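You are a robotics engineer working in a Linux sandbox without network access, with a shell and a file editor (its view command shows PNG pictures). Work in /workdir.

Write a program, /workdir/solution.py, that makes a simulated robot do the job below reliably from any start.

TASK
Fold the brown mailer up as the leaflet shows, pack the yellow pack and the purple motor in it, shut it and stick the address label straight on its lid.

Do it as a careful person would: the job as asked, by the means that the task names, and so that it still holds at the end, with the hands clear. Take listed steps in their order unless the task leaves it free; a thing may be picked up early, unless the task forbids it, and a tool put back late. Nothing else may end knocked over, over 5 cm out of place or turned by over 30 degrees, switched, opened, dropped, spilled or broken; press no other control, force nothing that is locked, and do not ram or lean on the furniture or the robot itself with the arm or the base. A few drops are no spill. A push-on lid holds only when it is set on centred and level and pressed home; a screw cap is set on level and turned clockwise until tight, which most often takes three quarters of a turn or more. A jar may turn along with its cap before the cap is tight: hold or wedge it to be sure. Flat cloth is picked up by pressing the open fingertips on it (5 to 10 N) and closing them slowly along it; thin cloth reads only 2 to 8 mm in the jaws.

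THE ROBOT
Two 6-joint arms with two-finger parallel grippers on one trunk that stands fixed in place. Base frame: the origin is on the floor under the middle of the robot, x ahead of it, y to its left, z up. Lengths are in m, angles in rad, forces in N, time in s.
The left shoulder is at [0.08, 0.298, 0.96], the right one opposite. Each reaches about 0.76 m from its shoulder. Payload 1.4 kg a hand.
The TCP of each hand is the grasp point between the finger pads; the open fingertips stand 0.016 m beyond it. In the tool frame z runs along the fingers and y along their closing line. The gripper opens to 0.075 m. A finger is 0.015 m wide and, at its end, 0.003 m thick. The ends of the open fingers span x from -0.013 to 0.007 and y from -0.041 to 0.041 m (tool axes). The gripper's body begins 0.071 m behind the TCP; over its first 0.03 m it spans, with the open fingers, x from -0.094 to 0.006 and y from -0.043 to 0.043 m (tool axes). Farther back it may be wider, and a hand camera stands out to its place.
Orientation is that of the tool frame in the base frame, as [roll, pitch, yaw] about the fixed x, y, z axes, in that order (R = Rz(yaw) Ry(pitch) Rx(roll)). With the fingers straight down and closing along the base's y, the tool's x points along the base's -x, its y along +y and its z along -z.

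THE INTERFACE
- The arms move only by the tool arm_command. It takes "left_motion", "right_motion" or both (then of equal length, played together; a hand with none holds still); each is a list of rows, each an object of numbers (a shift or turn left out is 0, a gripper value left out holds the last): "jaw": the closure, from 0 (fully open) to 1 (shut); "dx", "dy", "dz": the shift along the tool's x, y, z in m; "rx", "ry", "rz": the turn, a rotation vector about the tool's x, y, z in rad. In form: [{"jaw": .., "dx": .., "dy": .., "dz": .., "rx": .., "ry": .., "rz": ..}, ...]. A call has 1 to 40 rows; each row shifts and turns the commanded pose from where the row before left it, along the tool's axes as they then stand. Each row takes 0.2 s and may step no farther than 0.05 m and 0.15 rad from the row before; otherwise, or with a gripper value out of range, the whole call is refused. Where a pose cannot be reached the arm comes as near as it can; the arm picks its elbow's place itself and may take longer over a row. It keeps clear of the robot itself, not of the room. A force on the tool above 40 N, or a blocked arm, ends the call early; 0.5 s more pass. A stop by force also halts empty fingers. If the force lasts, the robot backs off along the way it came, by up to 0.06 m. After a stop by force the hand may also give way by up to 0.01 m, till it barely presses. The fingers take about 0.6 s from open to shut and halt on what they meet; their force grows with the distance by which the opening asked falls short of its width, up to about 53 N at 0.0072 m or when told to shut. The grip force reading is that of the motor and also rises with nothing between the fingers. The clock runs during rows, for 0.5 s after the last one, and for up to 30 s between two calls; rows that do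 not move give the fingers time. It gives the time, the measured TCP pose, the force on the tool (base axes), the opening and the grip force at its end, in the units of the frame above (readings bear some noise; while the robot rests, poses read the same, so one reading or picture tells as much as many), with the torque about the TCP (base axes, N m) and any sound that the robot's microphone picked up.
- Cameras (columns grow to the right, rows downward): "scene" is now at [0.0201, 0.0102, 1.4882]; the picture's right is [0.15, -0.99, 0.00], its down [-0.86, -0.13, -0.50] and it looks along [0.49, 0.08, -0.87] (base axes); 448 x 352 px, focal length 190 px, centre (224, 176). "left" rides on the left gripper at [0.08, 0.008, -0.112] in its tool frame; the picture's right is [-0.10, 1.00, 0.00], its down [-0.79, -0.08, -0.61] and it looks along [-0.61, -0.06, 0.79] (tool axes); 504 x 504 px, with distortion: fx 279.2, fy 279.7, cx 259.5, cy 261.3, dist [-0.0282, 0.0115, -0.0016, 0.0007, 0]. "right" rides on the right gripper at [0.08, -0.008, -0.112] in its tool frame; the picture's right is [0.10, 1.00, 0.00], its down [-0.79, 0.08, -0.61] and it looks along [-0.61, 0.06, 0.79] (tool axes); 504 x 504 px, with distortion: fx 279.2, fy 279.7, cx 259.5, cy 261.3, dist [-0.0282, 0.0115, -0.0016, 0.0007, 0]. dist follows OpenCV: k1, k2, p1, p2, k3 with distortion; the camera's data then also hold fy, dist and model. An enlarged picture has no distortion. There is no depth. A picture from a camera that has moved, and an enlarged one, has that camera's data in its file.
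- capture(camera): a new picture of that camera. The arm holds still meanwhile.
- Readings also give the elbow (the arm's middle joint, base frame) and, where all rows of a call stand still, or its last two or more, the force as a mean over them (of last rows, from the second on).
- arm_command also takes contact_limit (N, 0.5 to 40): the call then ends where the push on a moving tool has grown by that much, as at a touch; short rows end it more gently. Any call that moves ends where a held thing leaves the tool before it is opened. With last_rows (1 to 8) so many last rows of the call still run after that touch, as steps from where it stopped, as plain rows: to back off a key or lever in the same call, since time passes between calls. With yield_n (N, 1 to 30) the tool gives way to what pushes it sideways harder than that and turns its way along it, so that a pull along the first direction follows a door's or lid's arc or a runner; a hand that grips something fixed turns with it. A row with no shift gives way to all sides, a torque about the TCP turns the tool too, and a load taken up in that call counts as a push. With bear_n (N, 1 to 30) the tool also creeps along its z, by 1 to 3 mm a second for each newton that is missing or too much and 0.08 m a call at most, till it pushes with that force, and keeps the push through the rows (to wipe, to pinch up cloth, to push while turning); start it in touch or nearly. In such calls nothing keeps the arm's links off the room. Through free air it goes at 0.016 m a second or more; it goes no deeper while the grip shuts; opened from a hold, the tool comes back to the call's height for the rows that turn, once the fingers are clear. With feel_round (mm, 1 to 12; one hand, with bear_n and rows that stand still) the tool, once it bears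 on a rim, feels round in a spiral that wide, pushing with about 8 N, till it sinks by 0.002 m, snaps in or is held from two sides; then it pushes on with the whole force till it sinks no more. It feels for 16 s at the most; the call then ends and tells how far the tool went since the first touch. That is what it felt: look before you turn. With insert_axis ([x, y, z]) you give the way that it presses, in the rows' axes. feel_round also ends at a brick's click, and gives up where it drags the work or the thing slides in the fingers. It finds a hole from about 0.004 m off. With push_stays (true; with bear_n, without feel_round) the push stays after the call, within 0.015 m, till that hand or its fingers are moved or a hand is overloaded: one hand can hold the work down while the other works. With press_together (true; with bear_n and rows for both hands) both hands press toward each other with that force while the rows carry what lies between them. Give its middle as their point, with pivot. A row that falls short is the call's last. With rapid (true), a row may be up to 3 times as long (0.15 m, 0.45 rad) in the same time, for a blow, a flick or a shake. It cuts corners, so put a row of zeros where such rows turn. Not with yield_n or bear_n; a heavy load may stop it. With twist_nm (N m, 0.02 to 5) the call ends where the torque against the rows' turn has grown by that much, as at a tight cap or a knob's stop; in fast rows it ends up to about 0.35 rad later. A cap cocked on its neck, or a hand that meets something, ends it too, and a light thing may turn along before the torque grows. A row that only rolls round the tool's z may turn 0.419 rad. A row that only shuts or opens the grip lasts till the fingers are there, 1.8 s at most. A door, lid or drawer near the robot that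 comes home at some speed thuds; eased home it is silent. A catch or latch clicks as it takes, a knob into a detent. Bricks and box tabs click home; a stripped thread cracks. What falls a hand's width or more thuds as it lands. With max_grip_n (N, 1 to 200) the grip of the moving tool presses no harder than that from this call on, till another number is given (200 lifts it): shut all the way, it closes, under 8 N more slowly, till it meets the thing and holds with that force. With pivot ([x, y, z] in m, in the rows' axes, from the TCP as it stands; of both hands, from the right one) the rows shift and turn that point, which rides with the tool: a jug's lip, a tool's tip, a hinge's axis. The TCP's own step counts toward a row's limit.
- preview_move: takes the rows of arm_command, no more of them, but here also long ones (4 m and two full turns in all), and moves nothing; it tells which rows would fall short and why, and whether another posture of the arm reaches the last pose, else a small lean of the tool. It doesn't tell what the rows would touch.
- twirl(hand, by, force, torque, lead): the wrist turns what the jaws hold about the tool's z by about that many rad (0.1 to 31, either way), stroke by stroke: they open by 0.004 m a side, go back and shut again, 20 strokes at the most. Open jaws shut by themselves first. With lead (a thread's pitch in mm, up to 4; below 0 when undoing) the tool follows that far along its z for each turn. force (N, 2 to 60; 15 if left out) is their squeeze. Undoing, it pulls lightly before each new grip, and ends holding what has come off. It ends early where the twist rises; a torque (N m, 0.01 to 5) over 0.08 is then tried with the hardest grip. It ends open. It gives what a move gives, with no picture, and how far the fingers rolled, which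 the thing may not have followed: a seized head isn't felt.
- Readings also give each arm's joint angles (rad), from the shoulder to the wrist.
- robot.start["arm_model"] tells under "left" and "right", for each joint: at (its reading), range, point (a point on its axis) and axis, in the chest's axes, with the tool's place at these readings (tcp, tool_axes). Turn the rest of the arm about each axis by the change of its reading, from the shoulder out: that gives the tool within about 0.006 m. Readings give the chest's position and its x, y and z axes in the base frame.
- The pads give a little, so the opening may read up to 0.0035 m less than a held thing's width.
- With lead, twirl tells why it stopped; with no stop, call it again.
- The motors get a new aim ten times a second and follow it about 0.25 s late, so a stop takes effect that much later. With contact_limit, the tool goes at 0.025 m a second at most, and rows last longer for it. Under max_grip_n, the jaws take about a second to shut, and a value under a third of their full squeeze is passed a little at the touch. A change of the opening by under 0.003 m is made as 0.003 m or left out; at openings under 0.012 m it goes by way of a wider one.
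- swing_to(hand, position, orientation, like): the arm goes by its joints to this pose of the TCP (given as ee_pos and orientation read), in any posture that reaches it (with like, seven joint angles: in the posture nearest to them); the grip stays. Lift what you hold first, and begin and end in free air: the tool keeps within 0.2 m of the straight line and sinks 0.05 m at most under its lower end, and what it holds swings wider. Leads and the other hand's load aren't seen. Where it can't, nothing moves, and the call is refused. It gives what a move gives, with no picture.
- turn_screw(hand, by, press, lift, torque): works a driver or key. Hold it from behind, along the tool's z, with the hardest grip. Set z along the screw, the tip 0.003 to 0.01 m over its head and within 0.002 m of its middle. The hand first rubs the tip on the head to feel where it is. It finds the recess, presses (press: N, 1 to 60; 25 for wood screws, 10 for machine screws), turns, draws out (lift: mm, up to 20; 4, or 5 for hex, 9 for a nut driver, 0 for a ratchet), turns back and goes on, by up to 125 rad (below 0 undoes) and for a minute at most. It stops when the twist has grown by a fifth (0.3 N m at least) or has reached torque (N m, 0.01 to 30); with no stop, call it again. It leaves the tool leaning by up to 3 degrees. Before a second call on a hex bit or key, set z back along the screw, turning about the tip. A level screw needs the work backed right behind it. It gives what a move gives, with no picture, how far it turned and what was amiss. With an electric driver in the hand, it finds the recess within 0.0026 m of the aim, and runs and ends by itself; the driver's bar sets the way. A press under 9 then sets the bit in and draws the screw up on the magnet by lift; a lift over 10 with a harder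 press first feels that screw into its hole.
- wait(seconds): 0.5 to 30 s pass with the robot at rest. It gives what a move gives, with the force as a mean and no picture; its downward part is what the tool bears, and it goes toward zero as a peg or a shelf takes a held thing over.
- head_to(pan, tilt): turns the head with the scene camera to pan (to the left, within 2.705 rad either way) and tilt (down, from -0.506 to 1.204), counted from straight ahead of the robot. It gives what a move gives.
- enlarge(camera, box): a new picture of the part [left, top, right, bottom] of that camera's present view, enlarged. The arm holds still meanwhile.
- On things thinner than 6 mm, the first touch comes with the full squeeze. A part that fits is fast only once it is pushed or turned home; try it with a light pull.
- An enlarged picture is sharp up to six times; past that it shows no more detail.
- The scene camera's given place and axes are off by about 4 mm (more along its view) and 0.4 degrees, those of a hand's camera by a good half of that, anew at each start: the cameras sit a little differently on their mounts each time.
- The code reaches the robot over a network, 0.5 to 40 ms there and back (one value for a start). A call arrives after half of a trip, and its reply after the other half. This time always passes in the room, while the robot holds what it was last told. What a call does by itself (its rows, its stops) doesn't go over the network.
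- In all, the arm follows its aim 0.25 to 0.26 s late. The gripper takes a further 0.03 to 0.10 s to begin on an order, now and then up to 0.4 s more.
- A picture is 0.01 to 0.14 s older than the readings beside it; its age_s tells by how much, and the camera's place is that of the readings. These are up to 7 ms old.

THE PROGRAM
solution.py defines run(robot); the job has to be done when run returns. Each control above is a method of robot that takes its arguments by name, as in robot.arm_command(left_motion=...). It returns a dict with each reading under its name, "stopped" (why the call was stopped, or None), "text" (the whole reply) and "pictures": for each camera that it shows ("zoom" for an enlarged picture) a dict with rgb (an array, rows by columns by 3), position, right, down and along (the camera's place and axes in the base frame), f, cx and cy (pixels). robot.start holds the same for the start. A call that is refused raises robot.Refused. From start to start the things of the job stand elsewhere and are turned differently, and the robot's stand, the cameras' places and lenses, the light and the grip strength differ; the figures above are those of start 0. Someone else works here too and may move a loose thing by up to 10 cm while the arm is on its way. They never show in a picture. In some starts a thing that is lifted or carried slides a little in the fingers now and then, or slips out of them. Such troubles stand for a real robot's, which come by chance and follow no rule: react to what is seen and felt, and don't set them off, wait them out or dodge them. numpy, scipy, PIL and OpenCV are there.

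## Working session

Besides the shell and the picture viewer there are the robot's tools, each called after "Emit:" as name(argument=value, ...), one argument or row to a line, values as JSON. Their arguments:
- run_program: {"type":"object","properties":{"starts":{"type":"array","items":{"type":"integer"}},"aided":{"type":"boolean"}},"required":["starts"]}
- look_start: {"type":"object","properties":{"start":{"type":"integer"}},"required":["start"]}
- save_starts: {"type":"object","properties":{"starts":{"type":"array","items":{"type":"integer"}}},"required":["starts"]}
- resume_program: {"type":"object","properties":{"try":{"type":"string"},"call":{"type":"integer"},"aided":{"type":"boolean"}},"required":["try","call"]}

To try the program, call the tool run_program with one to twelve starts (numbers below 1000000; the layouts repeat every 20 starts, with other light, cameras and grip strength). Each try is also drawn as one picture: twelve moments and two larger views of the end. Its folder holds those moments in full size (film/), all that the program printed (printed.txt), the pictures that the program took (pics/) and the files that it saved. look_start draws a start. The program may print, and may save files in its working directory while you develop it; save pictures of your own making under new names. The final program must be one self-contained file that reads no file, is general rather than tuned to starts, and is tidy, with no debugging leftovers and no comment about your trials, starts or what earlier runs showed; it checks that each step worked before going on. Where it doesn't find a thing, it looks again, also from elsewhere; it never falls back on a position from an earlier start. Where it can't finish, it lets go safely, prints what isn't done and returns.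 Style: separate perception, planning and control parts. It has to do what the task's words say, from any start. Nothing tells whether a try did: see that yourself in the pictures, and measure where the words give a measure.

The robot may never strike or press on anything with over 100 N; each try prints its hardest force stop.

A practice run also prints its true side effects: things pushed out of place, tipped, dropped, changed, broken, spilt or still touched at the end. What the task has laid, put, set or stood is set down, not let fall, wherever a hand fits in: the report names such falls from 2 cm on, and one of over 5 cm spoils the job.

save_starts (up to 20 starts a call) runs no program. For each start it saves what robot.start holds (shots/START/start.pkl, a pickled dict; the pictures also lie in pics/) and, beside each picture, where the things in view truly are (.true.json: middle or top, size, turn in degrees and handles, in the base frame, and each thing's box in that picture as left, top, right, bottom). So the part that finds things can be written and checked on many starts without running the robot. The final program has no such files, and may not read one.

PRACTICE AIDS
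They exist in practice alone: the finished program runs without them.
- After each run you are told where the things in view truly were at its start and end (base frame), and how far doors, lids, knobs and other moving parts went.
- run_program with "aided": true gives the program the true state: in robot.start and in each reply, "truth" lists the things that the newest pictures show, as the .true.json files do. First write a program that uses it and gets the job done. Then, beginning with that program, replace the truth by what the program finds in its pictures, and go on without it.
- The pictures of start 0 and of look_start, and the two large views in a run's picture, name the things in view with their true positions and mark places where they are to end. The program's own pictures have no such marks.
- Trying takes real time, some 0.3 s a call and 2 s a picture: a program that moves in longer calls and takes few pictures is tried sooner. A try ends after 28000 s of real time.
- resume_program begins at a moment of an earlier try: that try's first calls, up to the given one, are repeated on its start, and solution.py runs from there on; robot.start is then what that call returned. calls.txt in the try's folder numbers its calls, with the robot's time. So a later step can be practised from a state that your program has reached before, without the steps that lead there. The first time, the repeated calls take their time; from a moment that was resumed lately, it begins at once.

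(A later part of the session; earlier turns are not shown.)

```bash
cd /workdir && cat src/j_job.py src/g_moves.py src/c_box.py
```

```text
# ======================================================================================
# The job as a whole
# ======================================================================================
BENCH_HEIGHT = 0.75        # only a first guess: the size of the blank in the picture gives the true one
WITHIN_REACH = block((0.17, -0.55, BENCH_HEIGHT), (0.85, 0.62, BENCH_HEIGHT))
HEAD_TURNS = ((0.0, 1.05), (0.35, 0.95), (-0.3, 0.95))
MOST_ATTEMPTS = 5
SHUT = 84                  # degrees of the lid, as seen


class Job(Steps):
    """Looks, does the first step that is not yet done, and looks again."""

    def __init__(self, robot):
        self.arms = {hand: Arm(robot.start, hand) for hand in HANDS}
        self.hands = Hands(robot, self.arms)
        self.eyes = Eyes(self.hands)
        self.scene = Scene(pose([0.4, 0, BENCH_HEIGHT]), {}, {}, BENCH_HEIGHT)
        self.attempt, self.attempts, self.relocations, self.hints = 0, Counter(), Counter(), {}
        self.done, self.script, self.label, self.label_grip = set(), None, None, {}

    # ---- getting ready ---------------------------------------------------------------
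    def aside(self, hand):
        """Where a hand is out of the way. Its jaws stay as they are, so that they take nothing along."""
        return Way(pose([0.26, 0.56 if hand == "left" else -0.48, BENCH_HEIGHT + 0.21], DOWN), self.hands.way[hand].opening)

    def clear_view(self):
        away = {hand: self.aside(hand) for hand in HANDS if np.linalg.norm((self.hands.pose(hand) - self.aside(hand).T)[:3, 3]) > 0.05}
        if away:
            self.hands.travel(away, self.scene)
        for hand in HANDS:
            self.hands.make_sure(hand)

    def prepare(self):
        """Finds everything and calibrates the hands on the blank, which has to lie still meanwhile."""
        calibrated = set()
        for pan, tilt in HEAD_TURNS:
            try:
                self.clear_view()
                if not calibrated:
                    self.survey()
                for hand in 2 * HANDS:
                    if hand not in calibrated and self.calibrate(hand) & self.lay_still():
                        calibrated.add(hand)
                if len(calibrated) == 2:
                    return
            except Trouble as trouble:
                self.noticed(trouble)
                self.eyes.turn_head(pan, tilt)
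        raise Trouble("the flat mailer was not found")

    def lay_still(self):
        """Whether the flat blank still lies where it was found."""
        before = self.scene
        self.look()
        box = self.scene.laid_flat().box
        still = np.abs(apply(box, EDGE_POINT) - apply(before.box, EDGE_POINT)).max() < 0.003
        self.scene = self.scene.but(before.box if still else box, **before.angles)
        return still

    def survey(self):
        """Finds the board and the flat blank, which also shows how the head's camera is tilted."""
        self.eyes.board = None
        self.eyes.board = find_board(self.eyes.zoom(WITHIN_REACH, 0), BENCH_HEIGHT)
        if self.eyes.board is None:
            raise Trouble("the board is not in sight")
        overview = self.eyes.zoom(self.eyes.board, 0.03)
        box = mailer_at(centred(overview, varied(state_of(self.scene), ["yaw"], np.arange(0, 360, 6)), BENCH_HEIGHT)[None], BENCH_HEIGHT)[0][0]
        view = self.eyes.zoom(apply(box, EDGE_POINT), 0.04)
        box = box @ twist(fit_blank(view, lambda x: box @ twist(x), np.array([0.015, 0.015, 0.01, 0.015, 0.015, 0.06]), 24))
        floor = box[2, 3]
        level = pose(box[:3, 3], rot(Z * yaw_of(box)))
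        self.eyes.mount = self.eyes.mount @ inv(view.T) @ level @ inv(box) @ view.T
        overview.T = level @ inv(box) @ overview.T
        self.eyes.board = find_board(overview, floor)
        self.scene = Scene(level, {}, {}, floor, self.eyes.board)
        for name in SIZES:
            self.find(name, overview)

    def calibrate(self, hand):
        """Shows the blank to a hand's camera from several postures, to learn where that hand truly is."""
        arm, taken, sights = self.arms[hand], [], []

        def sighted(q, view, camera, reach):
            tool = arm.true_pose(q) @ arm.mount
            view.T = tool @ camera
            with suppress(Trouble):
                x = fit_blank(view, lambda x: tool @ inv(twist(x)) @ inv(tool) @ self.scene.box, np.repeat([0.02, 0.07], 3), reach)
                return [(q, tool @ twist(x))]
            return []

        for q in viewpoints(arm, self.scene, self.hands.limb(other_than(hand)), *self.eyes.from_hand(hand)):
            with suppress(NoRoom):
                self.hands.travel({hand: Way(arm.true_pose(q))}, self.scene)
                self.hands.wait(0.5)
                taken.append((arm.solve(self.hands.pose_as_read(hand)), *self.eyes.from_hand(hand)))
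                sights += sighted(*taken[-1], 16 if len(sights) > 1 else 48)
                if sights:
                    arm.calibrate(*zip(*sights))
        sights = [sight for shot in taken for sight in sighted(*shot, 16)]
        return len(sights) >= 5 and arm.calibrate(*zip(*sights)) < 0.003

    # ---- looking ---------------------------------------------------------------------
    def doubts(self, worked):
        """How far each part of the mailer's state may well differ from what is expected after work on these folds."""
        doubt = {**dict.fromkeys(FOLDS, 4.0), "x": 0.01, "y": 0.01, "yaw": 5, "lid": 0.5, "tuck": 1.0}
        doubt["tip"] = 0.3 if "back" in self.done else 15
        if "L" in self.done and "R" in self.done:
            doubt.update({name: 0.3 for name in FOLDS if "ear" in name}, front=1, back=1, lid=2, tuck=4)
        return {**doubt, **dict.fromkeys(worked, 20.0)}

    def view_mailer(self):
        P = np.vstack(list(self.scene.points.values()))
        return self.eyes.zoom(np.vstack([P, P.mean(0) + 0.15 * (X + Y), P.mean(0) - 0.15 * (X + Y)]), 0.05)

    def look(self, worked=(), or_else=()):
        """Brings the scene up to date, starting from what is expected or else from these scenes."""
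        self.clear_view()
        for _ in range(2):
            before, view = self.scene, self.view_mailer()
            seen = max((follow_mailer(view, scene, self.doubts(worked)) for scene in (before, *or_else)), key=lambda found: found[1])[0]
            self.scene = before.with_mailer_moved(seen.box @ inv(before.box)).but(**seen.angles)
            if np.linalg.norm((seen.box - before.box)[:2, 3]) < 0.04:
                break
        outside = [name for name in SIZES if not (self.scene.holds(name) and (self.scene.angles["lid"] > 30 or self.find(name, view)))]
        overview = self.eyes.zoom(self.scene.board, 0.03)
        for name in outside:
            self.find(name, overview)
        if self.scene.angles["lid"] > 60:
            lid = apply(self.scene.panel("lid"), PANEL_CORNERS["lid"])
            self.label = find_label(view, lid[:, 2].mean() + CARD / 2, lid, False)

    def find(self, name, view):
        if name == "feeder":
            T = None if "label" in self.done else find_label(view, self.scene.floor - CARD / 2 - FEEDER_BODY[:, 2].min(), self.scene.board)
            T = T if T is None else T @ inv(LABEL_ON_FEEDER)
        else:
            T = find_item(view, name, self.scene)
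        if T is not None:
            self.scene = self.scene.placed(name, T)
        return T is not None

    def find_closely(self, name):
        """Looks at a thing from near by; where it does not show, from other places too."""
        for turn in (None, *HEAD_TURNS):
            if name in self.scene.blocks and self.find(name, self.eyes.zoom(self.scene.blocks[name][0][None, :3, 3], 0.09)):
                return
            if turn:
                self.eyes.turn_head(*turn)
            self.find(name, self.eyes.zoom(self.scene.board, 0.1))
        raise Trouble(f"the {name} is not in sight")

    def check_unmoved(self):
        """With the hands near: the board must not show where the mailer should be."""
        view = self.view_mailer()
        inside = (cv2.erode(np.uint8(mailer_mask(view, self.scene)), np.ones((11, 11))) > 0) & ~view.hidden
        self.bare = (view.green & inside).sum() / (inside.sum() + 1000)
        if self.bare > 0.04:
            raise Postponed("the mailer has been moved")

    def confirm(self, hand, name, T):
        """Just before the grip: the hand's camera must show the thing where it is expected."""
        view, size = self.eyes.from_hand(hand)[0], SIZES[name]
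        corners, colour = {"pack": (block(-size / 2, size / 2), view.yellow | (view.card > 0.5)), "motor": (MOTOR_BODY, view.purple),
                           "feeder": (apply(LABEL_ON_FEEDER, LABEL), view.white)}[name]
        expected = paint(colour.shape, [view.pixels(apply(T, corners))]) * ~view.hidden
        patches = blobs(colour & (cv2.dilate(expected, np.ones((25, 25))) > 0), 20)
        shown = paint(colour.shape, [np.vstack(patches)] if patches else [])
        self.bare = 1 - (shown * expected).sum() / (expected.sum() + 1)
        if self.bare > 0.5 + 0.1 * self.attempt:
            raise Postponed(f"the {name} has been moved")

    # ---- what comes next -------------------------------------------------------------
    def rolled(self, tag):
        return sum(self.scene.angles[part + tag] for part in SIDE_PARTS) > 235 and self.scene.angles["outer" + tag] > 80

    def astray(self, name):
        """Whether an item in the mailer lies so far from its place that the other one or the lid's flaps may not fit in."""
        u, v, _ = apply(inv(self.scene.box), self.scene.blocks[name][0][:3, 3])
        low, high = ITEMS[name]["span"]
        return max(low - u, u - high, SIZES[name][0] / 2 - 0.046 - v) > 0.002 * self.attempts["nudge", (name,)] ** 3

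    def next_fold(self):
        """The next step on the walls, its arguments and the folds that it works on; None when they stand."""
        angles, open_sides = self.scene.angles, [tag for tag in "LR" if not self.rolled(tag)]
        self.done -= {*open_sides, *["seated" + tag for tag in open_sides]}
        if len(open_sides) == 2:
            if angles["back"] > 84.5 - 2.5 * self.attempts["crease again"]:
                self.done.add("back")
            if angles["front"] < 33 or angles["back"] < 27:
                return self.begin, (), ("front", "back")
            if angles["front"] < (50 if "back" in self.done and self.attempts["crease_front", ()] else 70):
                return self.crease_front, (), ("front", "front_earL", "front_earR")
            if "back" not in self.done:
                return self.crease_back, (), ("back", "back_earL", "back_earR")
        for wall in ("back", "front"):
            for tag in open_sides:
                if angles[wall + "_ear" + tag] < (80 if self.attempts["fold_ear", (wall, tag)] < 2 and angles["outer" + tag] < 20 else 72):
                    if wall == "back" and len(open_sides) == 2 and angles["back"] > 78 + 3 * self.attempts["set_back_wall", (68,)] ** 2:
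                        return self.set_back_wall, (68,), ("back",)
                    return self.fold_ear, (wall, tag), (wall + "_ear" + tag, "back", "front")
        for tag in sorted("LR", key=lambda tag: (tag in open_sides, angles["wing" + tag] > 6)):
            if len(open_sides) == 2 and abs(angles["back"] - 88) > 2 + self.attempts["set_back_wall", (87,)] ** 2:
                return self.set_back_wall, (87,), ("back",)
            if tag in open_sides and angles["wing" + tag] > 6 + 5 * int(self.attempts["flatten_wing", (tag,)]) ** 2:
                return self.flatten_wing, (tag,), ("wing" + tag, "back")
            loose = tag not in self.done and self.done >= {"seatedL", "seatedR"} and self.attempts["roll_side", (tag,)] < 3
            if tag in open_sides or loose:
                return self.roll_side, (tag,), [part + tag for part in SIDE_PARTS]
            if "seated" + tag not in self.done and self.attempts["seat_side", (tag,)] < 3:
                return self.seat_side, (tag,), ()

    def next_step(self):
        angles = self.scene.angles
        if angles["lid"] < SHUT:
            if self.next_fold():
                return self.next_fold()
            for name in ITEMS:
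                if not self.scene.holds(name):
                    return self.pack, (name,), ()
                if angles["lid"] < 30 and self.astray(name):
                    return self.nudge, (name,), ()
            for tag in "LR":
                if angles["wing" + tag] < 88 - 7 * self.attempts["fold_wing", (tag,)]:
                    return self.fold_wing, (tag,), ("wing" + tag,)
            if angles["tuck"] < 40:
                return self.fold_tuck, (), ("tuck",)
            return self.shut_lid, (), ("lid", "tuck")
        if self.label is None:
            return self.stick_label, (), ()
        if "smoothed" not in self.done:
            return self.smooth_label, (), ()

    def begin(self):
        """Raises the front wall; if it lies out of reach, the blank is turned first."""
        for top in (77, 71):
            try:
                return self.raise_front(top)
            except NoRoom:
                if self.script:
                    raise
        self.turn_blank()
        raise Postponed

    def work(self):
        while self.next_step():
            step, arguments, worked = self.next_step()
            key = step.__name__, arguments
            self.attempt, self.script, before = int(self.attempts[key]), None, self.scene
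            self.starting(key)
            if self.attempt >= MOST_ATTEMPTS:
                raise Trouble("the step " + key[0].replace("_", " ") + " fails again and again")
            try:
                step(*arguments)
                self.attempts[key] += 1
                or_else = [before.but(lid=45, tuck=65)] if "lid" in worked else []
            except Trouble as trouble:
                self.noticed(trouble)
                self.attempts[key] += 0.25 if isinstance(trouble, Postponed) else 1
                worked = [*worked, *(name for name in FOLDS if name in str(trouble).split())]
                or_else = [before] if self.script else []
                self.let_go()
            try:
                self.look(worked, or_else)
            except Trouble as trouble:
                self.noticed(trouble)
                self.let_go()
                self.clear_view()
                self.scene, expected = before, self.scene
                self.look(FOLDS, [expected])

    def left_undone(self):
        """The parts of the job that the last look does not show done."""
        scene = self.scene
        straight = self.label is not None and abs(np.sin(yaw_of(inv(scene.box) @ self.label))) < sin(8)
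        done = {"folding the mailer up": self.rolled("L") and self.rolled("R"),
                **{"packing the " + name: scene.holds(name) for name in ITEMS},
                "shutting the lid": scene.angles["lid"] >= SHUT, "sticking the label on straight": straight and "smoothed" in self.done}
        return [part for part in done if not done[part]]

    def let_go(self):
        """Eases off, opens the jaws and draws the hands back, the one that holds the mailer last."""
        for hand in sorted(HANDS, key=lambda hand: self.script is None or hand != self.script.hand):
            here = Way(self.hands.pose(hand), 0 if self.label_grip else min(self.hands.opening(hand) + 0.025, FULL_OPENING))
            near = self.scene.room(self.hands.limb(hand), tips_may_touch=False)[0] < 0.012 or here.T[2, 3] < self.scene.floor + 0.04
            for w in (here, here.backed(0.04).moved(0.005 * Z), here.backed(0.08).moved(0.02 * Z))[:3 if near else 1]:
                with suppress(Trouble):
                    self.hands.go(hand, w, step=0.012)
            with suppress(Trouble):
                self.hands.go(hand, self.hands.way[hand], max_grip_n=200)


def report(trouble):
    if str(trouble):
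        print("Trouble:", trouble)


def run(robot):
    job = Job(robot)
    try:
        job.prepare()
        job.work()
    except Exception as trouble:
        report(trouble)
        job.let_go()
    undone = job.left_undone()
    print("Not done: " + "; ".join(undone) if undone else "The mailer is packed, shut and labelled.")


# ======================================================================================
# Planning: the ways of the fingertips, in the frame of the mailer
# ======================================================================================
TIP_HALF_WIDTH = 0.007
SET_SHARE = 0.56           # of the angle at which a crease is held for some seconds, it keeps this share
SHUT_FINGERS = np.array([p for s in np.arange(0, 0.081, 0.005) for p in finger_corners(0, s)]) - TIP
LID_AND_WINGS = both_halves([(0.126, 0.11), (0.126, 0.28)])
FRONT_AND_EARS = both_halves([(0.127, -0.1165), (0.127, -0.05)])
BLANK_BARS = both_halves([(0.218, -0.046), (0.218, 0.046)]), both_halves([(0.066, -0.1165), (0.066, 0.27)])
PUSHED_EDGES = np.array([[(side * u, v, 0), (side * out_u, out_v, 0)] for side in (-1, 1) for u, v, out_u, out_v in (
    (0.07, -0.1165, 0, -1), (0.1272, -0.085, 1, 0), (0.195, -0.047, 0, -1), (0.195, 0.047, 0, 1), (0.128, 0.176, 1, 0), (0.067, 0.245, 1, 0))])

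# Of each item: where it is gripped, its widths there, the quarter turns between grips, the squeeze, points that the
# fingers keep off, a point on its top, the turn after which it looks the same, where it is set down in the mailer
# (u, v, yaw), the play in that yaw, and the span of u in which it may end.
ITEMS = {"pack": dict(grip=(0, 0, 0.004), widths=np.array([0.04, 0.056]), every=1, squeeze=9, spared=[(0, 0, -0.1)],
                      top=0.013 * Z, alike=180, seat=(0.02, 0.004, 90), turns=(0, 0), span=np.array([0.028, 0.041])),
         "motor": dict(grip=(0.019, 0, -0.007), widths=np.array([0.026, 0.026]), every=2, squeeze=30,
                       spared=[(0, y, z) for y in (-0.019, 0.019) for z in (-0.01, 0.002)] + [(-0.026, 0, 0.018)],
                       top=0.002 * Z - 0.012 * X, alike=0, seat=(-0.025, 0.004, -90), turns=(-180, 180), span=np.array([-0.031, -0.015]))}
LABEL_SEAT = pose([0.008, 0.001, 0.0665])


def tip_reach(R, direction, opening=0.0):
    """How far the fingertips stand out from their middle in a direction."""
    return TIP_HALF_WIDTH * np.abs(dot(R[..., 0], direction)) + (opening / 2 + FINGER_END) * np.abs(dot(R[..., 1], direction))


def pad(R, opening, direction):
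    """The end of the pad that faces in this direction."""
    return vec(0, -np.sign(dot(R[..., 1], direction)) * opening / 2, TIP[2])


def straddling(box, u, v, heading, tilt, opening=0.06):
    """Both fingertips set on the flat card, apart, so that it can neither slide nor turn."""
    R = aim(heading, tilt, heading + 180)
    return way(box, vec(u, v, CARD / 2 + tip_reach(R, Z)), R, opening)


def scooping(scene, u, R, opening, squeeze, lift, depth):
    """A pad, with the axes R (base frame), against the front wall's free edge, which friction carries round the back crease."""
    edge = apply(scene.panel("front"), vec(u, -0.1165, 0))
    along = unit(apply(scene.panel("front"), -0.1165 * Y) - apply(scene.box, BACK_CREASE))
    return way(np.eye(4), edge - CARD / 3 * Z, R, opening, pad(R, opening, np.cross(Z, scene.box[:3, 0])) - depth * Z,
               lift * np.cross(along, scene.box[:3, 0]) - squeeze * along)


def sweeping(frame, outline, u, v, R, push=0.0, parts=()):
    """Shut fingers with the axes R (base frame) against the outer face of a panel that lies at this frame.

    Of the parts of the panel, they should touch the first and stay off the others."""
    R = frame[:3, :3].T @ R
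    P = vec(u, v, 0)[..., None, :] + SHUT_FINGERS @ np.swapaxes(R, -1, -2)
    reach = [(P[..., 2] - np.maximum(beyond(part, P), 0)).max(-1) for part in (outline, *parts)]
    w = way(frame, vec(u, v, -reach[0] - CARD / 2), R, force=vec(0, 0, push))
    w.room = 0.009 + 1.5 * (reach[1] - np.max(reach[2:], 0)) if parts else PLENTY
    return w


def lifting_lid(scene, u, v, R, push):
    """Shut fingers under the lid. They have no room where they cross its rim so steeply that they might miss it."""
    w = sweeping(scene.panel("lid"), LID_AND_WINGS, u, v, R, push)
    w.room = 0.085 + 0.11 * dot(R[..., 2], scene.panel("lid")[:3, 2])
    return w


def sparing_wing(w, scene, tag):
    """A way that lifts the lid by a wing. It has no room where the wing's crease would give before the back wall's,
    unless the fingers lie so flat under the wing that it cannot slip off them."""
    T = inv(scene.panel("lid")) @ w.T
    P = apply(T, SHUT_FINGERS + TIP)
    first = np.argmax(P[..., 2] - 3 * np.maximum(beyond(OUTLINES["wing" + tag], P), 0), -1)
    touch = np.take_along_axis(P, first[..., None, None], -2)[..., 0, :]
    levers, flank = (abs(touch[..., 0]) - OUTLINES["lid"][0, 0]) / (touch[..., 1] - BACK_CREASE[1]), np.abs(touch - apply(T, TIP))
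    w.room = np.minimum(w.room, np.maximum(0.16 * (0.42 - levers), 0.06 * (1 - np.arctan2(flank[..., 2], flank[..., 0]))))
    return w


def rectangle(u0, u1, v0, v1):
    return np.array([(u0, v0), (u1, v0), (u1, v1), (u0, v1)])


def with_one_finger(shut, opening, direction):
    """The way of shut fingers, made by the one of the open fingers that lies toward this direction."""
    point = pad(shut.T[..., :3, :3], opening, -direction)
    return Way(shut.T @ pose(TIP - point), opening, point, shut.force)


def pinching(frame, place, heading, flip, opening=0.0):
    """The jaws round a panel that lies at this frame, the fingers pointing along `heading` in its plane."""
    z = vec(cos(heading), sin(heading), 0)
    y = (np.sign(flip) + 0 * heading)[..., None] * Z
    return way(frame, place, np.stack([np.cross(y, z), y, z], -1), opening)


def leaning(across, lean):
    """Tool axes with the jaws closing along u: the tips swung toward +u by `across`, and toward +v by `lean`."""
    return rot(vec(0, -rad(across), 0)) @ aim(90, lean, -90)


def between(first, last, share):
    return [a + share * (b - a) for a, b in zip(first, last)]


# ======================================================================================
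# The mailer: its panels, in the frame of its base (x to the right, y to the lid, z up)
# ======================================================================================
CARD = 0.003
BACK_CREASE = np.array([0, 0.0515, 0])
HINGES = {"base": None, "front": ("base", (0, -0.0515, 0), -X), "back": ("base", (0, 0.0515, 0), X),
          "lid": ("back", (0, 0.1165, 0), X), "tuck": ("lid", (0, 0.216, 0), X)}


def both_halves(half):
    return np.array(half + [(-u, v) for u, v in half[::-1]])


OUTLINES = {"base": both_halves([(0.083, -0.0515), (0.083, 0.0515)]),
            "front": both_halves([(0.080, -0.1165), (0.080, -0.0515)]),
            "back": both_halves([(0.080, 0.0515), (0.080, 0.1165)]),
            "lid": both_halves([(0.0724, 0.1165), (0.0724, 0.216)]),
            "tuck": both_halves([(0.068, 0.216), (0.067, 0.255), (0.062, 0.269), (0.050, 0.275)])}
EAR = np.array([(0.080, 0.0545), (0.1272, 0.0545), (0.1272, 0.099), (0.103, 0.1135), (0.080, 0.1135)])
for side, tag in ((-1, "L"), (1, "R")):
    for name, parent, crease, outline in (
            ("front_ear", "front", 0.080, EAR * (1, -1)), ("back_ear", "back", 0.080, EAR),
            ("outer", "base", 0.083, [(0.083, -0.053), (0.148, -0.053), (0.148, 0.053), (0.083, 0.053)]),
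            ("top", "outer" + tag, 0.148, [(0.148, -0.049), (0.155, -0.049), (0.155, 0.049), (0.148, 0.049)]),
            ("inner", "top" + tag, 0.155, [(0.155, -0.049), (0.2182, -0.0455), (0.2182, 0.0455), (0.155, 0.049)]),
            ("wing", "lid", 0.0724, [(0.0724, 0.118), (0.095, 0.124), (0.115, 0.140), (0.128, 0.162), (0.128, 0.19),
                                     (0.0724, 0.209)])):
        HINGES[name + tag] = (parent, (side * crease, 0, 0), -side * Y)
        OUTLINES[name + tag] = np.array(outline) * (side, 1)


def fold(name, angle):
    _, point, axis = HINGES[name]
    return turn_about(np.array(point), np.multiply.outer(rad(angle), axis))


def panel_pose(name, angles):
    """Carries points of the flat blank to where they lie on this panel at these fold angles (degrees)."""
    if name == "base":
        return np.eye(4)
    return panel_pose(HINGES[name][0], angles) @ fold(name, angles[name])


def beyond(outline, P):
    """How far points lie outside a convex outline; inside it, less than zero."""
    edge = np.roll(outline, -1, 0) - outline
    normal = np.c_[edge[:, 1], -edge[:, 0]] / np.linalg.norm(edge, axis=1)[:, None]
    normal *= np.sign(dot(normal, outline - outline.mean(0)))[:, None]
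    return np.max([P[..., 0] * x + P[..., 1] * y - level for (x, y), level in zip(normal, dot(normal, outline))], 0)


def spread_over(outline, gap=0.009):
    """Points along the rim of a panel and over its face."""
    rim = [np.linspace(a, b, int(np.linalg.norm(b - a) / gap) + 1, endpoint=False)
           for a, b in zip(outline, np.roll(outline, -1, 0))]
    grid = np.stack(np.meshgrid(*[np.arange(a, b, 1.6 * gap) for a, b in zip(outline.min(0), outline.max(0))]), -1)
    P = np.vstack(rim + [grid[beyond(outline, grid) < -0.006]])
    return np.c_[P, np.zeros(len(P))]


PANEL_POINTS = {name: spread_over(outline) for name, outline in OUTLINES.items()}
```

```bash
cd /workdir && cat src/h_ctrl.py | sed -n 1,200p && sed -n 1,110p src/f_plan.py
```

```text
# ======================================================================================
# Control: moving the hands
# ======================================================================================
class Hands:
    """Turns ways into the robot's rows, allowing for the arms' errors and softness."""

    def __init__(self, robot, arms):
        self.robot, self.arms, self.reading = robot, arms, robot.start
        self.commanded, self.way, self.bias, self.sounds, self.unsure = {}, {}, {}, [], set()
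        for hand in HANDS:
            self.way[hand], self.bias[hand] = Way(self.pose(hand), self.opening(hand)), np.zeros(3)
            self.take_as_it_stands(hand)

    def call(self, control, **arguments):
        try:
            reply = getattr(self.robot, control)(**arguments)
        except self.robot.Refused as refusal:
            raise Trouble(str(refusal)) from refusal
        if "left_ee_pos" in reply:
            self.reading = reply
        return reply

    def joints(self, hand):
        return np.array(self.reading[hand + "_joint angles"])[JOINTS]

    def opening(self, hand):
        return float(self.reading[hand + "_opening"])

    def holds_something(self, hand):
        return self.opening(hand) > self.way[hand].opening + 0.012

    def pose(self, hand):
        arm, q, w = self.arms[hand], self.joints(hand), self.way.get(hand)
        return arm.true_pose(q - JOINT_FLEX * arm.torques(q, w.force, w.point) if w else q)

    def limb(self, hand):
        return Limb(self.arms[hand], self.joints(hand)[None], self.opening(hand))

    def miss(self, hand):
        """From where the tool's working point should be to where it is."""
        w = self.way[hand]
        return apply(self.pose(hand), w.point) - apply(w.T, w.point)

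    def pose_as_read(self, hand):
        return pose(self.reading[hand + "_ee_pos"], Rotation.from_euler("xyz", self.reading[hand + "_orientation"]).as_matrix())

    def take_as_it_stands(self, hand):
        self.commanded[hand] = self.pose_as_read(hand)
        self.unsure.add(hand)

    def _row(self, hand, poses, q, opening):
        """The row that leads from the last of these poses toward joint angles; adds the pose that it leads to."""
        step = twist_of(inv(poses[-1]) @ self.arms[hand].chain(q)[0])
        step *= min(1, 0.049 / (np.linalg.norm(step[:3]) + 1e-9), 0.148 / (np.linalg.norm(step[3:]) + 1e-9))
        poses.append(poses[-1] @ twist(step))
        return dict(zip(("dx", "dy", "dz", "rx", "ry", "rz"), step.tolist()),
                    jaw=float(np.clip(1 - opening / FULL_OPENING, 0, 1)))

    def _play(self, aims, carrying=False, **options):
        """Plays each hand's aims, which are joint angles and an opening. The robot also ends a call where a row falls
        a little short, or where card slides between the fingers as a lost load would; then the rest is played on."""
        count, done, stop = max(map(len, aims.values())), 0, None
        for _ in range(count // 40 + 14):
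            poses = {hand: [self.commanded[hand]] for hand in aims}
            reply = self.call("arm_command", **options, **{
                hand + "_motion": [self._row(hand, poses[hand], *own[min(k, len(own) - 1)]) for k in range(done, min(done + 40, count))]
                for hand, own in aims.items()})
            self.sounds += re.findall(r"click|thud", reply["text"])
            short = re.findall(r"(left|right) hand out of reach.*?row (\d+).*?short by ([\d.]+) m and ([\d.]+) rad", reply["text"])
            played = min([int(row) for _, row, _, _ in short], default=min(40, count - done))
            self.commanded.update({hand: own[played] for hand, own in poses.items()})
            if reply["stopped"]:
                stop = reply["stopped"]
                for hand in HANDS:
                    self.take_as_it_stands(hand)
                if carrying or "left the tool" not in stop:
                    break
                played, count = max(int(re.search(r"row (\d+)", reply["text"])[1]) - 1, 0), count + 1
            elif short:
                stop = "a pose is out of reach"
                if not all([self._fell_short(hand, *poses[hand][played - 1:played + 1], float(shift), float(turn)) for hand, _, shift, turn in short]):
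                    break
            done += played
            if done >= count:
                return
        self.way.update({hand: Way(self.pose(hand), self.way[hand].opening) for hand in aims})
        raise Trouble(stop)

    def _fell_short(self, hand, before, aimed, shift, turn):
        """Reckons where a row that fell short by so much has left the command; tells whether that is near enough."""
        arm, q, w = self.arms[hand], self.joints(hand), self.way[hand]
        lag = twist_of(inv(aimed) @ arm.chain(q + arm.lead(q, w.force, w.point))[0])
        self.commanded[hand] = aimed @ twist(np.r_[shift * unit(lag[:3]), turn * unit(lag[3:])])
        self.unsure.add(hand)
        return shift < (0.022 if w.force.any() else 0.012) and turn < 0.1

    def make_sure(self, hand):
        """In free air: gives the robot the commanded pose outright, after a stop has left it known only roughly."""
        if hand in self.unsure:
            T = self.commanded[hand]
            self.call("swing_to", hand=hand, position=T[:3, 3].tolist(), like=list(self.reading[hand + "_joint angles"]),
                      orientation=Rotation.from_matrix(T[:3, :3]).as_euler("xyz").tolist())
            self.unsure.remove(hand)

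    def follow(self, legs, **options):
        """Takes the hands through legs, each a way for every hand that moves and the length of a row."""
        last = dict(self.way)
        aims = {hand: [] for hand in HANDS if last[hand].force.any() or any(hand in ways for ways, _ in legs)}
        for ways, step in legs:
            count = max(self._rows_needed(last[hand], w, step) for hand, w in ways.items())
            for hand in aims:
                arm, a, b = self.arms[hand], last[hand], ways.get(hand, last[hand])
                for share in np.arange(1, count + 1) / count:
                    q = arm.joints_for(shifted(blend(a.T, b.T, share, b.point), self.bias[hand]))
                    q = q + (1 - share) * arm.lead(q, a.force, a.point) + share * arm.lead(q, b.force, b.point)
                    if arm.slack(q) < -0.05:
                        raise Trouble(f"the {hand} hand cannot reach")
                    aims[hand].append((q, a.opening + share * (b.opening - a.opening)))
                last[hand] = b
        self.way = last
        self._play(aims, **options)

    def go(self, hand, *ways, step=0.02, **options):
        self.follow([({hand: w}, step) for w in ways], **options)

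    def wait(self, seconds):
        self.call("wait", seconds=seconds)

    @staticmethod
    def _rows_needed(a, b, step):
        return int(np.ceil(max(0.5, np.linalg.norm(apply(a.T, b.point) - apply(b.T, b.point)) / step,
                               np.linalg.norm(a.T[:3, 3] - b.T[:3, 3]) / 0.035, np.linalg.norm(a.force - b.force) / 3,
                               np.linalg.norm(rotvec(a.T[:3, :3].T @ b.T[:3, :3])) / 0.12,
                               abs(a.opening - b.opening) / 0.02) - 1e-6))

    def settle(self, hand, within=0.001):
        """In free air: aims past the way by what the joints' friction leaves."""
        for _ in range(3):
            miss = self.miss(hand)
            if np.linalg.norm(miss) < within or np.linalg.norm(self.bias[hand]) > 0.008:
                return
            self.bias[hand] = self.bias[hand] - np.clip(miss, -0.004, 0.004)
            self.go(hand, self.way[hand])

    def touch_down(self, hand):
        """While the fingers press on something level: takes its height to be as they feel it."""
        self.bias[hand] = np.clip(self.miss(hand)[2], -0.008, 0.004) * Z

    def _joint_path(self, hand, goal, scene, other, load):
        """Joint angles, a row apart, that take a hand to a way through free air."""
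        arm = self.arms[hand]
        q, there = arm.solve(self.commanded[hand]), arm.joints_for(goal.T)
        vias = route(arm, scene, q, there, goal.opening, other, load) if arm.slack(there) > -0.04 else None
        if vias is None:
            return None
        path = []
        for via in vias:
            T = arm.chain(np.linspace(q, via, 100))[0]
            steps = inv(T[:-1]) @ T[1:]
            rows = np.r_[0, np.cumsum(np.maximum(np.linalg.norm(steps[:, :3, 3], axis=1) / 0.047,
                                                 Rotation.from_matrix(steps[:, :3, :3]).magnitude() / 0.143))]
            shares = np.interp(np.linspace(0, rows[-1], int(rows[-1]) + 2), rows, np.linspace(0, 1, 100))[1:]
            path += [q + share * (via - q) for share in shares]
            q = via
        return np.array(path + [there])

    def travel(self, goals, scene, load=None):
        """Takes hands to their ways through free air: together where they keep apart, else one by one."""
        for order in (list(goals), list(goals)[::-1]):
            limbs, paths = {hand: self.limb(hand) for hand in HANDS}, {}
            for hand in order:
                paths[hand] = self._joint_path(hand, goals[hand], scene, limbs[other_than(hand)], load)
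                if paths[hand] is None:
                    break
                limbs[hand] = Limb(self.arms[hand], paths[hand][-1:], goals[hand].opening)
            else:
                break
        else:
            raise NoRoom("no free route for the " + " and ".join(goals) + " hand")
        delay = 0
        while len(order) == 2 and delay < len(paths[order[0]]):
            time = np.arange(max(len(paths[order[0]]), len(paths[order[1]]) + delay))
            a, b = (Limb(self.arms[hand], paths[hand][np.clip(time - late, 0, len(paths[hand]) - 1)], FULL_OPENING)
                    for hand, late in zip(order, (0, delay)))
            room = a.room_to_limb(b)
            if room.min() >= min(0.03, room[0] - 0.002, room[-1] - 0.002):
                break
            delay += 3
        aims = {hand: [(self.arms[hand].solve(self.commanded[hand]), self.way[hand].opening)] * late
                + [(q, goals[hand].opening) for q in paths[hand]] for hand, late in zip(order, (0, delay))}
        for hand in goals:
            self.way[hand], self.bias[hand] = goals[hand], np.zeros(3)
        self._play(aims, carrying=load is not None and any(map(self.holds_something, goals)))


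# ======================================================================================
# Control: taking pictures
# ======================================================================================


# ======================================================================================
# Planning: hand poses for a piece of work, and routes between them
# ======================================================================================
class Way:
    """A place for a point of the tool, the tool's axes, the jaws' opening and the push, in the base frame."""

    def __init__(self, T, opening=0.0, point=TIP, force=(0, 0, 0)):
        self.T, self.opening, self.point, self.force = T, opening, np.asarray(point, float), np.asarray(force, float)
        self.room = PLENTY

    def pushing(self, force):
        return Way(self.T, self.opening, self.point, force)

    def opened(self, opening):
        return Way(self.T, opening, self.point, self.force)

    def moved(self, shift):
        return Way(shifted(self.T, shift), self.opening, self.point)

    def backed(self, distance):
        return self.moved(-distance * self.T[..., :3, 2])


def way(frame, place, R, opening=0.0, point=TIP, force=(0, 0, 0)):
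    """A Way that is given in another frame."""
    return Way(frame @ pose(np.asarray(place) - turned(R, point), R), opening, point, turned(frame[..., :3, :3], force))


@dataclass
class Stage:
    """One moment of a piece of work: the scene then, the hands' ways and what their fingers touch."""
    scene: Scene
    ways: dict
    touched: dict
    anchored: bool = False     # the ways do not go by the mailer's place
    step: float = 0.02         # length of the rows that lead here; None where the stage only has to leave room
    free: bool = False         # the hands come here by any free route ...
    load: tuple = None         # ... maybe with a block in the jaws
    pause: float = None        # seconds of rest
    settle: bool = False       # the working hand makes good what it lags
    check: object = None       # raises Trouble unless all is well
    grip: float = None         # the greatest squeeze from here on
    weighed: bool = True


class Script:
    """The stages of a piece of work for a working and a holding hand; what is not given anew stays as it is."""

    def __init__(self, hand, scene, touched=(), held=(), anchored=False):
        self.hand, self.scene, self.anchored, self.ways, self.stages = hand, scene, anchored, {}, []
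        self.touched = {hand: touched, other_than(hand): held}

    def add(self, work=None, hold=None, scene=None, **manner):
        given = {self.hand: work, other_than(self.hand): hold}
        self.ways = {**self.ways, **{hand: w for hand, w in given.items() if w}}
        self.scene = scene or self.scene
        self.stages.append(Stage(self.scene, self.ways, self.touched, self.anchored, **manner))

    def via(self, *given, **manner):
        """A stage that lies so near to others that its room need not be looked at."""
        self.add(*given, weighed=False, **manner)

    def or_else(self, **angles):
        """The last stage has to leave room at these angles, too."""
        self.stages.append(Stage(self.scene.but(**angles), self.ways, self.touched, step=None))


def leeway(arms, stages, cost, limit, moves=None):
    """For each candidate: the least room (m) that the arms have in these stages, and its cost with that of the
    tight places added. Candidates whose cost passes the limit are given up.

    With `moves`, the mailer is first taken along these displacements, and the work is done at the last one."""
    count, joints, stages = len(cost), {}, [stage for stage in stages if stage.weighed]
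    least, cost = np.full(count, PLENTY), cost.copy()

    def weigh(room, which=slice(None), weight=1):
        least[which] = np.minimum(least[which], room)
        cost[which] += weight * np.maximum(WANTED_ROOM - room, 0) ** 3 / WANTED_ROOM ** 2

    if moves:
        weigh(stages[0].scene.room_on_the_way(moves), weight=4)
    for stage in stages:
        for hand, w in stage.ways.items():
            if w not in joints:
                arm, moved = arms[hand], moves[-1] if moves and not stage.anchored else np.eye(4)
                q = np.broadcast_to(arm.joints_for(moved @ w.T, 2), (count, 6))
                joints[w] = [q, q + arm.lead(q, turned(moved[..., :3, :3], w.force), w.point) if w.force.any() else q]
                slack = np.minimum(arm.slack(np.array(joints[w])).min(0), arm.slack(arm.solve(inv(arm.foot) @ moved @ w.T)))
                weigh(np.minimum(w.room, 0.004 + 0.08 * slack))
    cost[np.argsort(cost)[300:]] += 1
    limit = min(limit, 1.0)
    for stage in stages:
        alive = np.flatnonzero(cost <= limit)
        if not len(alive):
            break
        limbs = {hand: [Limb(arms[hand], q[alive], w.opening, truly) for q, truly in zip(joints[w], (True, False))]
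                 for hand, w in stage.ways.items()}
        for hand, (true, aimed) in limbs.items():
            room = stage.scene.room(true, stage.touched[hand], moved=moves[-1][alive] if moves else None)
            weigh(np.minimum(room, aimed.room_to_trunk()), alive)
        if len(limbs) == 2:
            weigh(np.min([a.room_to_limb(b) for a, b in zip(limbs["left"], limbs["right"])], 0), alive)
    return least, np.where(cost <= limit, cost, cost + 1)


def breed(judge, ranges, seed=0, hint=None, rounds=30, count=200, kept=40):
    """Values in these ranges of which the judge thinks best, with the room and the cost that it gives them."""
    rng = np.random.default_rng(seed)
```

```bash
cd /workdir && cat devjob.py | cut -c1-240 && cat lg.sh && cat ov.sh && ls runs | tail -30
```

```text
import pickle,time,os,glob,json,sys,traceback
np.set_printoptions(precision=4,suppress=True,linewidth=200)
deg=np.degrees
def cached_arms(n):
    st=pickle.load(open(f'/workdir/shots/{n}/start.pkl','rb')); A={h:Arm(st,h) for h in HANDS}
    return st,A
def from_truth(truth,S=None):
    S=Scene(np.eye(4),{},{},0.7505) if S is None else S.but()
    for t in truth or []:
        nm=t['name']
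        if nm=='brown mailer': S.box=pose([t['centre'][0],t['centre'][1],0.7505],rot(Z*rad(t['yaw']))); S.tilt=t['tilt']; S.z=t['centre'][2]; S.box=pose(t['centre'],S.box[:3,:3]@rot(-X*rad(t['tilt']))) if t['tilt']>1 else S.box
        elif nm in('yellow pack','purple motor'): S.blocks[nm.split()[1]]=(pose(t['centre'],rot(Z*rad(t['yaw']))),np.array(t['size']))
        elif nm=='address label' and 'feeder' not in S.blocks: S.blocks['feeder']=(pose([t['centre'][0]+0.031,t['centre'][1],0.787],rot(-Z*np.pi/2)),SIZES['feeder'])
        elif 'now' in t and nm.startswith('brown mailer'):
            w=nm.split()[2:]; sd={'left':'L','right':'R'}.get(w[0],''); n=' '.join(w[1:] if sd else w)
            S.angles[{'front wall':'front','back wall':'back','tuck flap':'tuck','outer wall':'outer','wall top':'top','inner wall':'inner','lid wing':'wing'}.get(n,n).replace(' ','_')+sd]=t['now']
    T={t['name'][13:]:t for t in truth or [] if 'pivot' in t and t['name'].startswith('brown mailer')}; B=inv(S.box)
    def axis_angle(part):
        for sd,sg in (('left',1),('right',-1)):
            if sd+' '+part in T: a=sg*B[:3,:3]@T[sd+' '+part]['axis']; return a
    a=axis_angle('back ear')
    if 'back wall' not in T and a is not None: S.angles['back']=deg(np.arctan2(a[2],a[1]))
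    a=axis_angle('front ear')
    if 'front wall' not in T and a is not None: S.angles['front']=deg(np.arctan2(-a[2],a[1]))
    a=axis_angle('lid wing')
    if 'lid' not in T and a is not None: S.angles['lid']=(deg(np.arctan2(a[2],a[1]))-S.angles['back']+90)%360-90
    for sd,sg in (('left',-1),('right',1)):
        tag=sd[0].upper()
        if sd+' outer wall' not in T and sd+' wall top' in T: p=apply(B,T[sd+' wall top']['pivot']); S.angles['outer'+tag]=deg(np.arctan2(p[2],sg*p[0]-0.083))
    return S
def true_state(truth):
    """state vector with nan for what the truth leaves out"""
    S=from_truth(truth,Scene(np.eye(4)*np.nan,dict.fromkeys(HINGES,np.nan),{},0.7505))
    w=[t for t in truth if 'lid wing' in t['name']]
    if w and np.isnan(S.angles['back']):
        B=inv(S.box); a=B[:3,:3]@w[0]['axis']*(1 if 'left' in w[0]['name'] else -1); p=apply(B,w[0]['pivot'])-BACK_CREASE-0.0497*unit(a); tot=deg(np.arctan2(a[2],a[1]))%360
        b=deg(np.arctan2(p[2],p[1])); tot-=360*(tot>300)
        if abs(b-tot)<4: p=apply(B,w[0]['pivot'])-BACK_CREASE; b=tot=deg(np.arctan2(p[2],p[1]))
        S.angles.update(back=b,lid=tot-b)
    return state_of(S)
def start_scene(n):
    S=None
    for f in glob.glob(f'/workdir/shots/{n}/pics/*.true.json'):
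        d=json.load(open(f)); S=from_truth(d if isinstance(d,list) else d.get('things',d),S)
    f=S.blocks['feeder'][0][:3,3]; S.board=np.array([f[0]-0.031+0.072,f[1]+0.315,.7505])+np.array([[-.21,-.43,0],[.21,-.43,0],[.21,.43,0],[-.21,.43,0]])
    return S
def fmt(d): return ' '.join('%s=%.3g'%kv for kv in d.items())
def log(*a):
    if 'DRY' in os.environ: print(*a)
    else:
        with open('log.txt','a') as f: print(*a,file=f)
_Hands=Hands
class Hands(_Hands):
    n=0; truth=None; unsure=set()
    def call(s,c,**a):
        r=_Hands.call(s,c,**a); s.n+=1; s.truth=r.get('truth',s.truth)
        odd=[l for l in r['text'].split('\n') if l and not l.startswith(('t:','left_','right_','chest','head','truth','stops so far','left joints allow','right joints allow'))]
        if odd and c in('arm_command','wait'): log('   TEXT',s.n,c,str(odd)[:250])
        if c in('enlarge','capture') and 'DRY' not in os.environ:
            p=dict(next(iter(r['pictures'].values()))); p['rgb']=cv2.imencode('.png',p['rgb'])[1]
            pickle.dump((p,{k:v for k,v in s.reading.items() if k not in('pictures','truth')},s.truth,a),open('p_%03d.pkl'%s.n,'wb'))
        return r
    def __getstate__(s): return {**{k:v for k,v in vars(s).items() if k!='robot'},'reading':{k:v for k,v in s.reading.items() if k!='pictures'}}
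def load_pic(f):
    p,reading,truth,a=pickle.load(open(f,'rb')); p['rgb']=cv2.imdecode(p['rgb'],1); return p,reading,truth,a
Eyes.__getstate__=lambda s:{**vars(s),'whole':slim(s.whole)}
def slim(v):
    w=View.__new__(View); vars(w).update({k:x for k,x in vars(v).items() if np.size(x)<100}); return w
_route=route
def route(*a,**k):
    t=time.process_time(); r=_route(*a,**k)
    if time.process_time()-t>1 or r is None: log('   route',a[0].hand,r and len(r),'%.1fs'%(time.process_time()-t))
    return r
def short(n): return n.replace('front_ear','fe').replace('back_ear','be')
def brief(x,t=None):
    o=['%.0f %.0f %.1f'%(x[0]*1e3,x[1]*1e3,x[2])]
    for k in range(3,len(STATE)):
        bad=t is not None and abs(x[k]-t[k])>(2.5 if STATE[k] in('back','front','lid') else 6)
        if abs(x[k])>4 or bad: o.append('%s=%.0f'%(short(STATE[k]),x[k])+('(!%.0f)'%t[k] if bad else ''))
    return ' '.join(o)
class Stop(BaseException): pass
_Job=Job
class Job(_Job):
    stop=staticmethod(lambda j,key:False); film=(); label_grip={}; W=np.eye(4); key=('',()); cpu=0
    def chosen(s,what,p,elsewhere):
        log('  plan',what,p.hand,fmt(p.values),'room %.0f cost %.0f'%(p.room*1e3,p.cost*1e3),'%.0fs'%(time.process_time()-s.cpu),'ELSEWHERE '+brief(state_of(s.scene.but(p.move@s.scene.box)))[:16] if elsewhere else ''); s.cpu=time.process_ti
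    def noticed(s,t): log('  TROUBLE',type(t).__name__,t)
    def starting(s,key):
        s.key=key; s.cpu=time.process_time(); log('STEP',key[0],*key[1],'try',s.attempt,'call',s.hands.n,'t=%.0f'%s.hands.reading['t'])
        pickle.dump(s,open('mark_%03d_%.2f.pkl'%(s.hands.n,s.hands.reading['t']),'wb'))
        if Job.stop(s,key): raise Stop
    trace=()
    def perform(s,script):
        if s.key[0] in Job.trace:
            for st in script.stages[1:]:
                if st.step and st.pause is None and st.weighed and not st.free: st.pause=0
        _Job.perform(s,script)
    def truly(s):
        return true_state(s.hands.truth) if s.hands.truth else None
    def note(s,stage):
        h=s.hands; k=next((k for k,x in enumerate(s.script.stages) if x is stage),stage)
        if s.key[0] in Job.film: s.view_mailer()
        t=s.truly()
        log('    ',k,'c%d'%h.n,*['%s o%.0f e%s F%s'%(a[0],h.opening(a)*1e3,np.int32((h.miss(a)*1e3).round()).tolist(),np.int32(np.round(h.reading[a+'_wrist_force'])).tolist()) for a in s.script.ways],'|',brief(t) if t is not None else '')
    def things(s):
        S=from_truth(s.hands.truth); o=[]
        for n,(T,_) in s.scene.blocks.items():
            B=inv(s.scene.box) if s.scene.holds(n) else np.eye(4); o.append('%s%s %.0f %.0f %.0f'%(n,'IN'*int(s.scene.holds(n)),*(B@T)[:2,3]*1e3,deg(yaw_of(B@T))))
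            if n in S.blocks: e=(s.W@T-S.blocks[n][0])[:2,3]*1e3; o.append('(%.0f %.0f %.0f)'%(*e,(deg(yaw_of(s.W@T@inv(S.blocks[n][0])))+90)%(180 if n=='pack' else 360)-90))
        return ' '.join(o)
    def survey(s):
        _Job.survey(s)
        if s.hands.truth: s.W=from_truth(s.hands.truth).box@inv(s.scene.box)
    def calibrate(s,hand):
        ok=_Job.calibrate(s,hand); x=s.arms[hand].errors; log('cal',hand,ok,deg(x[:6]).round(1),(x[6:9]*1e3).round(),(x[12:15]*1e3).round()); return ok
    def view_mailer(s):
        v=_Job.view_mailer(s); s.seen=s.truly(); s.pic=s.hands.n; return v
    def look(s,worked=(),or_else=()):
        if 'DRY' not in os.environ: s.clear_view(); pickle.dump((s.scene,s.doubts(worked),*or_else),open('before_%03d.pkl'%(s.hands.n+1),'wb'))
        _Job.look(s,worked,or_else); t=s.seen; x=state_of(s.scene); e='' if t is None else (state_of(s.scene.but(s.W@s.scene.box))-t)[:3]*[1e3,1e3,1]
        log('  look p%d'%s.pic,brief(x,t),'ERR %s'%e.round() if len(e) and abs(e).max()>2.5 else '','|',s.things())
        if s.label is not None: L=inv(s.scene.box)@s.label; log('  label',(L[:3,3]*1e3).round(),'%.1f'%deg(yaw_of(L)))
    def find_closely(s,name): _Job.find_closely(s,name); log('  close p%d'%s.hands.n,s.things())
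    def check_unmoved(s):
        try: _Job.check_unmoved(s)
        finally:
            if s.bare>.005: log('  bare %.3f p%d'%(s.bare,s.hands.n))
    def confirm(s,*a):
        try: _Job.confirm(s,*a)
        finally: log('  confirm %.2f p%d'%(s.bare,s.hands.n))
    def __getstate__(s): return {**vars(s),'script':None}
Scene.__getstate__=lambda s:{k:v for k,v in vars(s).items() if k in('box','angles','blocks','floor','board')}
def dev_run(robot,first=None):
    j=None
    try:
        if robot.start['t']>0:
            js=[pickle.load(open(f,'rb')) for f in sorted(glob.glob('/workdir/runs/0[7-9][0-9]_*/mark_*.pkl')+glob.glob('/workdir/runs/1*/mark_*.pkl'),reverse=True) if -0.01<robot.start['t']-float(f.split('_')[-1][:-4])<12 and f>'/workdir/r
            j=min(js,key=lambda j:round(sum(np.abs(np.array(j.hands.reading[h+'_ee_pos'])-robot.start[h+'_ee_pos']).sum() for h in HANDS),3)); j.hands.robot=robot
            if first: first(j)
        else: j=Job(robot); j.prepare()
        j.work(); end='DONE'
    except Stop: end='STOP'
    except Trouble as e: end='GAVE UP %s'%e
    except Exception: log(traceback.format_exc()); end='EXC'
    log(end,j.key,'t=%.0f cpu=%.0f'%(j.hands.reading['t'],time.process_time())); print(end,j.key)
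#!/bin/bash
# lg.sh RUN_startN 'from regex' 'to regex' [lines] : compact part of a log
sed -n "/$2/,/$3/p" runs/$1/log.txt | sed -E 's/ (fe|be|outer|top|inner)[LR]=(8[5-9]|9[0-5])\b//g; s/, /,/g; s/ (front|back)=(8[89]|9[01])\b//g' | cut -c1-${C:-170} | head -${4:-40}
#!/bin/bash
# overview: steps and troubles on one line per start
r=$1; shift
for n in "$@"; do echo -n "== $n: "; awk '/^STEP/{s=$2; for(i=3;$i!="try";i++) s=s $i; gsub(/fold_|crease_|_side|set_|_wall|_label|_lid/,"",s); gsub(/earback/,"be",s); gsub(/earfront/,"fe",s); printf " %s",s; if($(i+1)>0) printf "#%s@%s",$(i+1),$(i+3)} /TROUBLE/{$1=""; if($2=="Postponed" && NF==2) printf "~"; else {$2=""; printf "[%s]",substr($0,3,38)}} /^(DONE|STOP|GAVE|EXC)/{printf " => %s",$0} END{print ""}' runs/${r}_start$n/log.txt; done
086_start40635
086_start40757
086_start40862
086_start40970
086_start41099
086_start41100
087_start50005
087_start50022
087_start50037
087_start50040
087_start50061
087_start50083
087_start50106
087_start50127
087_start50149
087_start50171
087_start50193
087_start50216
088_start50193
088_start50216
088_start51004
088_start51028
088_start51052
088_start51074
088_start51098
088_start51115
088_start51130
088_start51159
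088_start51161
088_start51183
```

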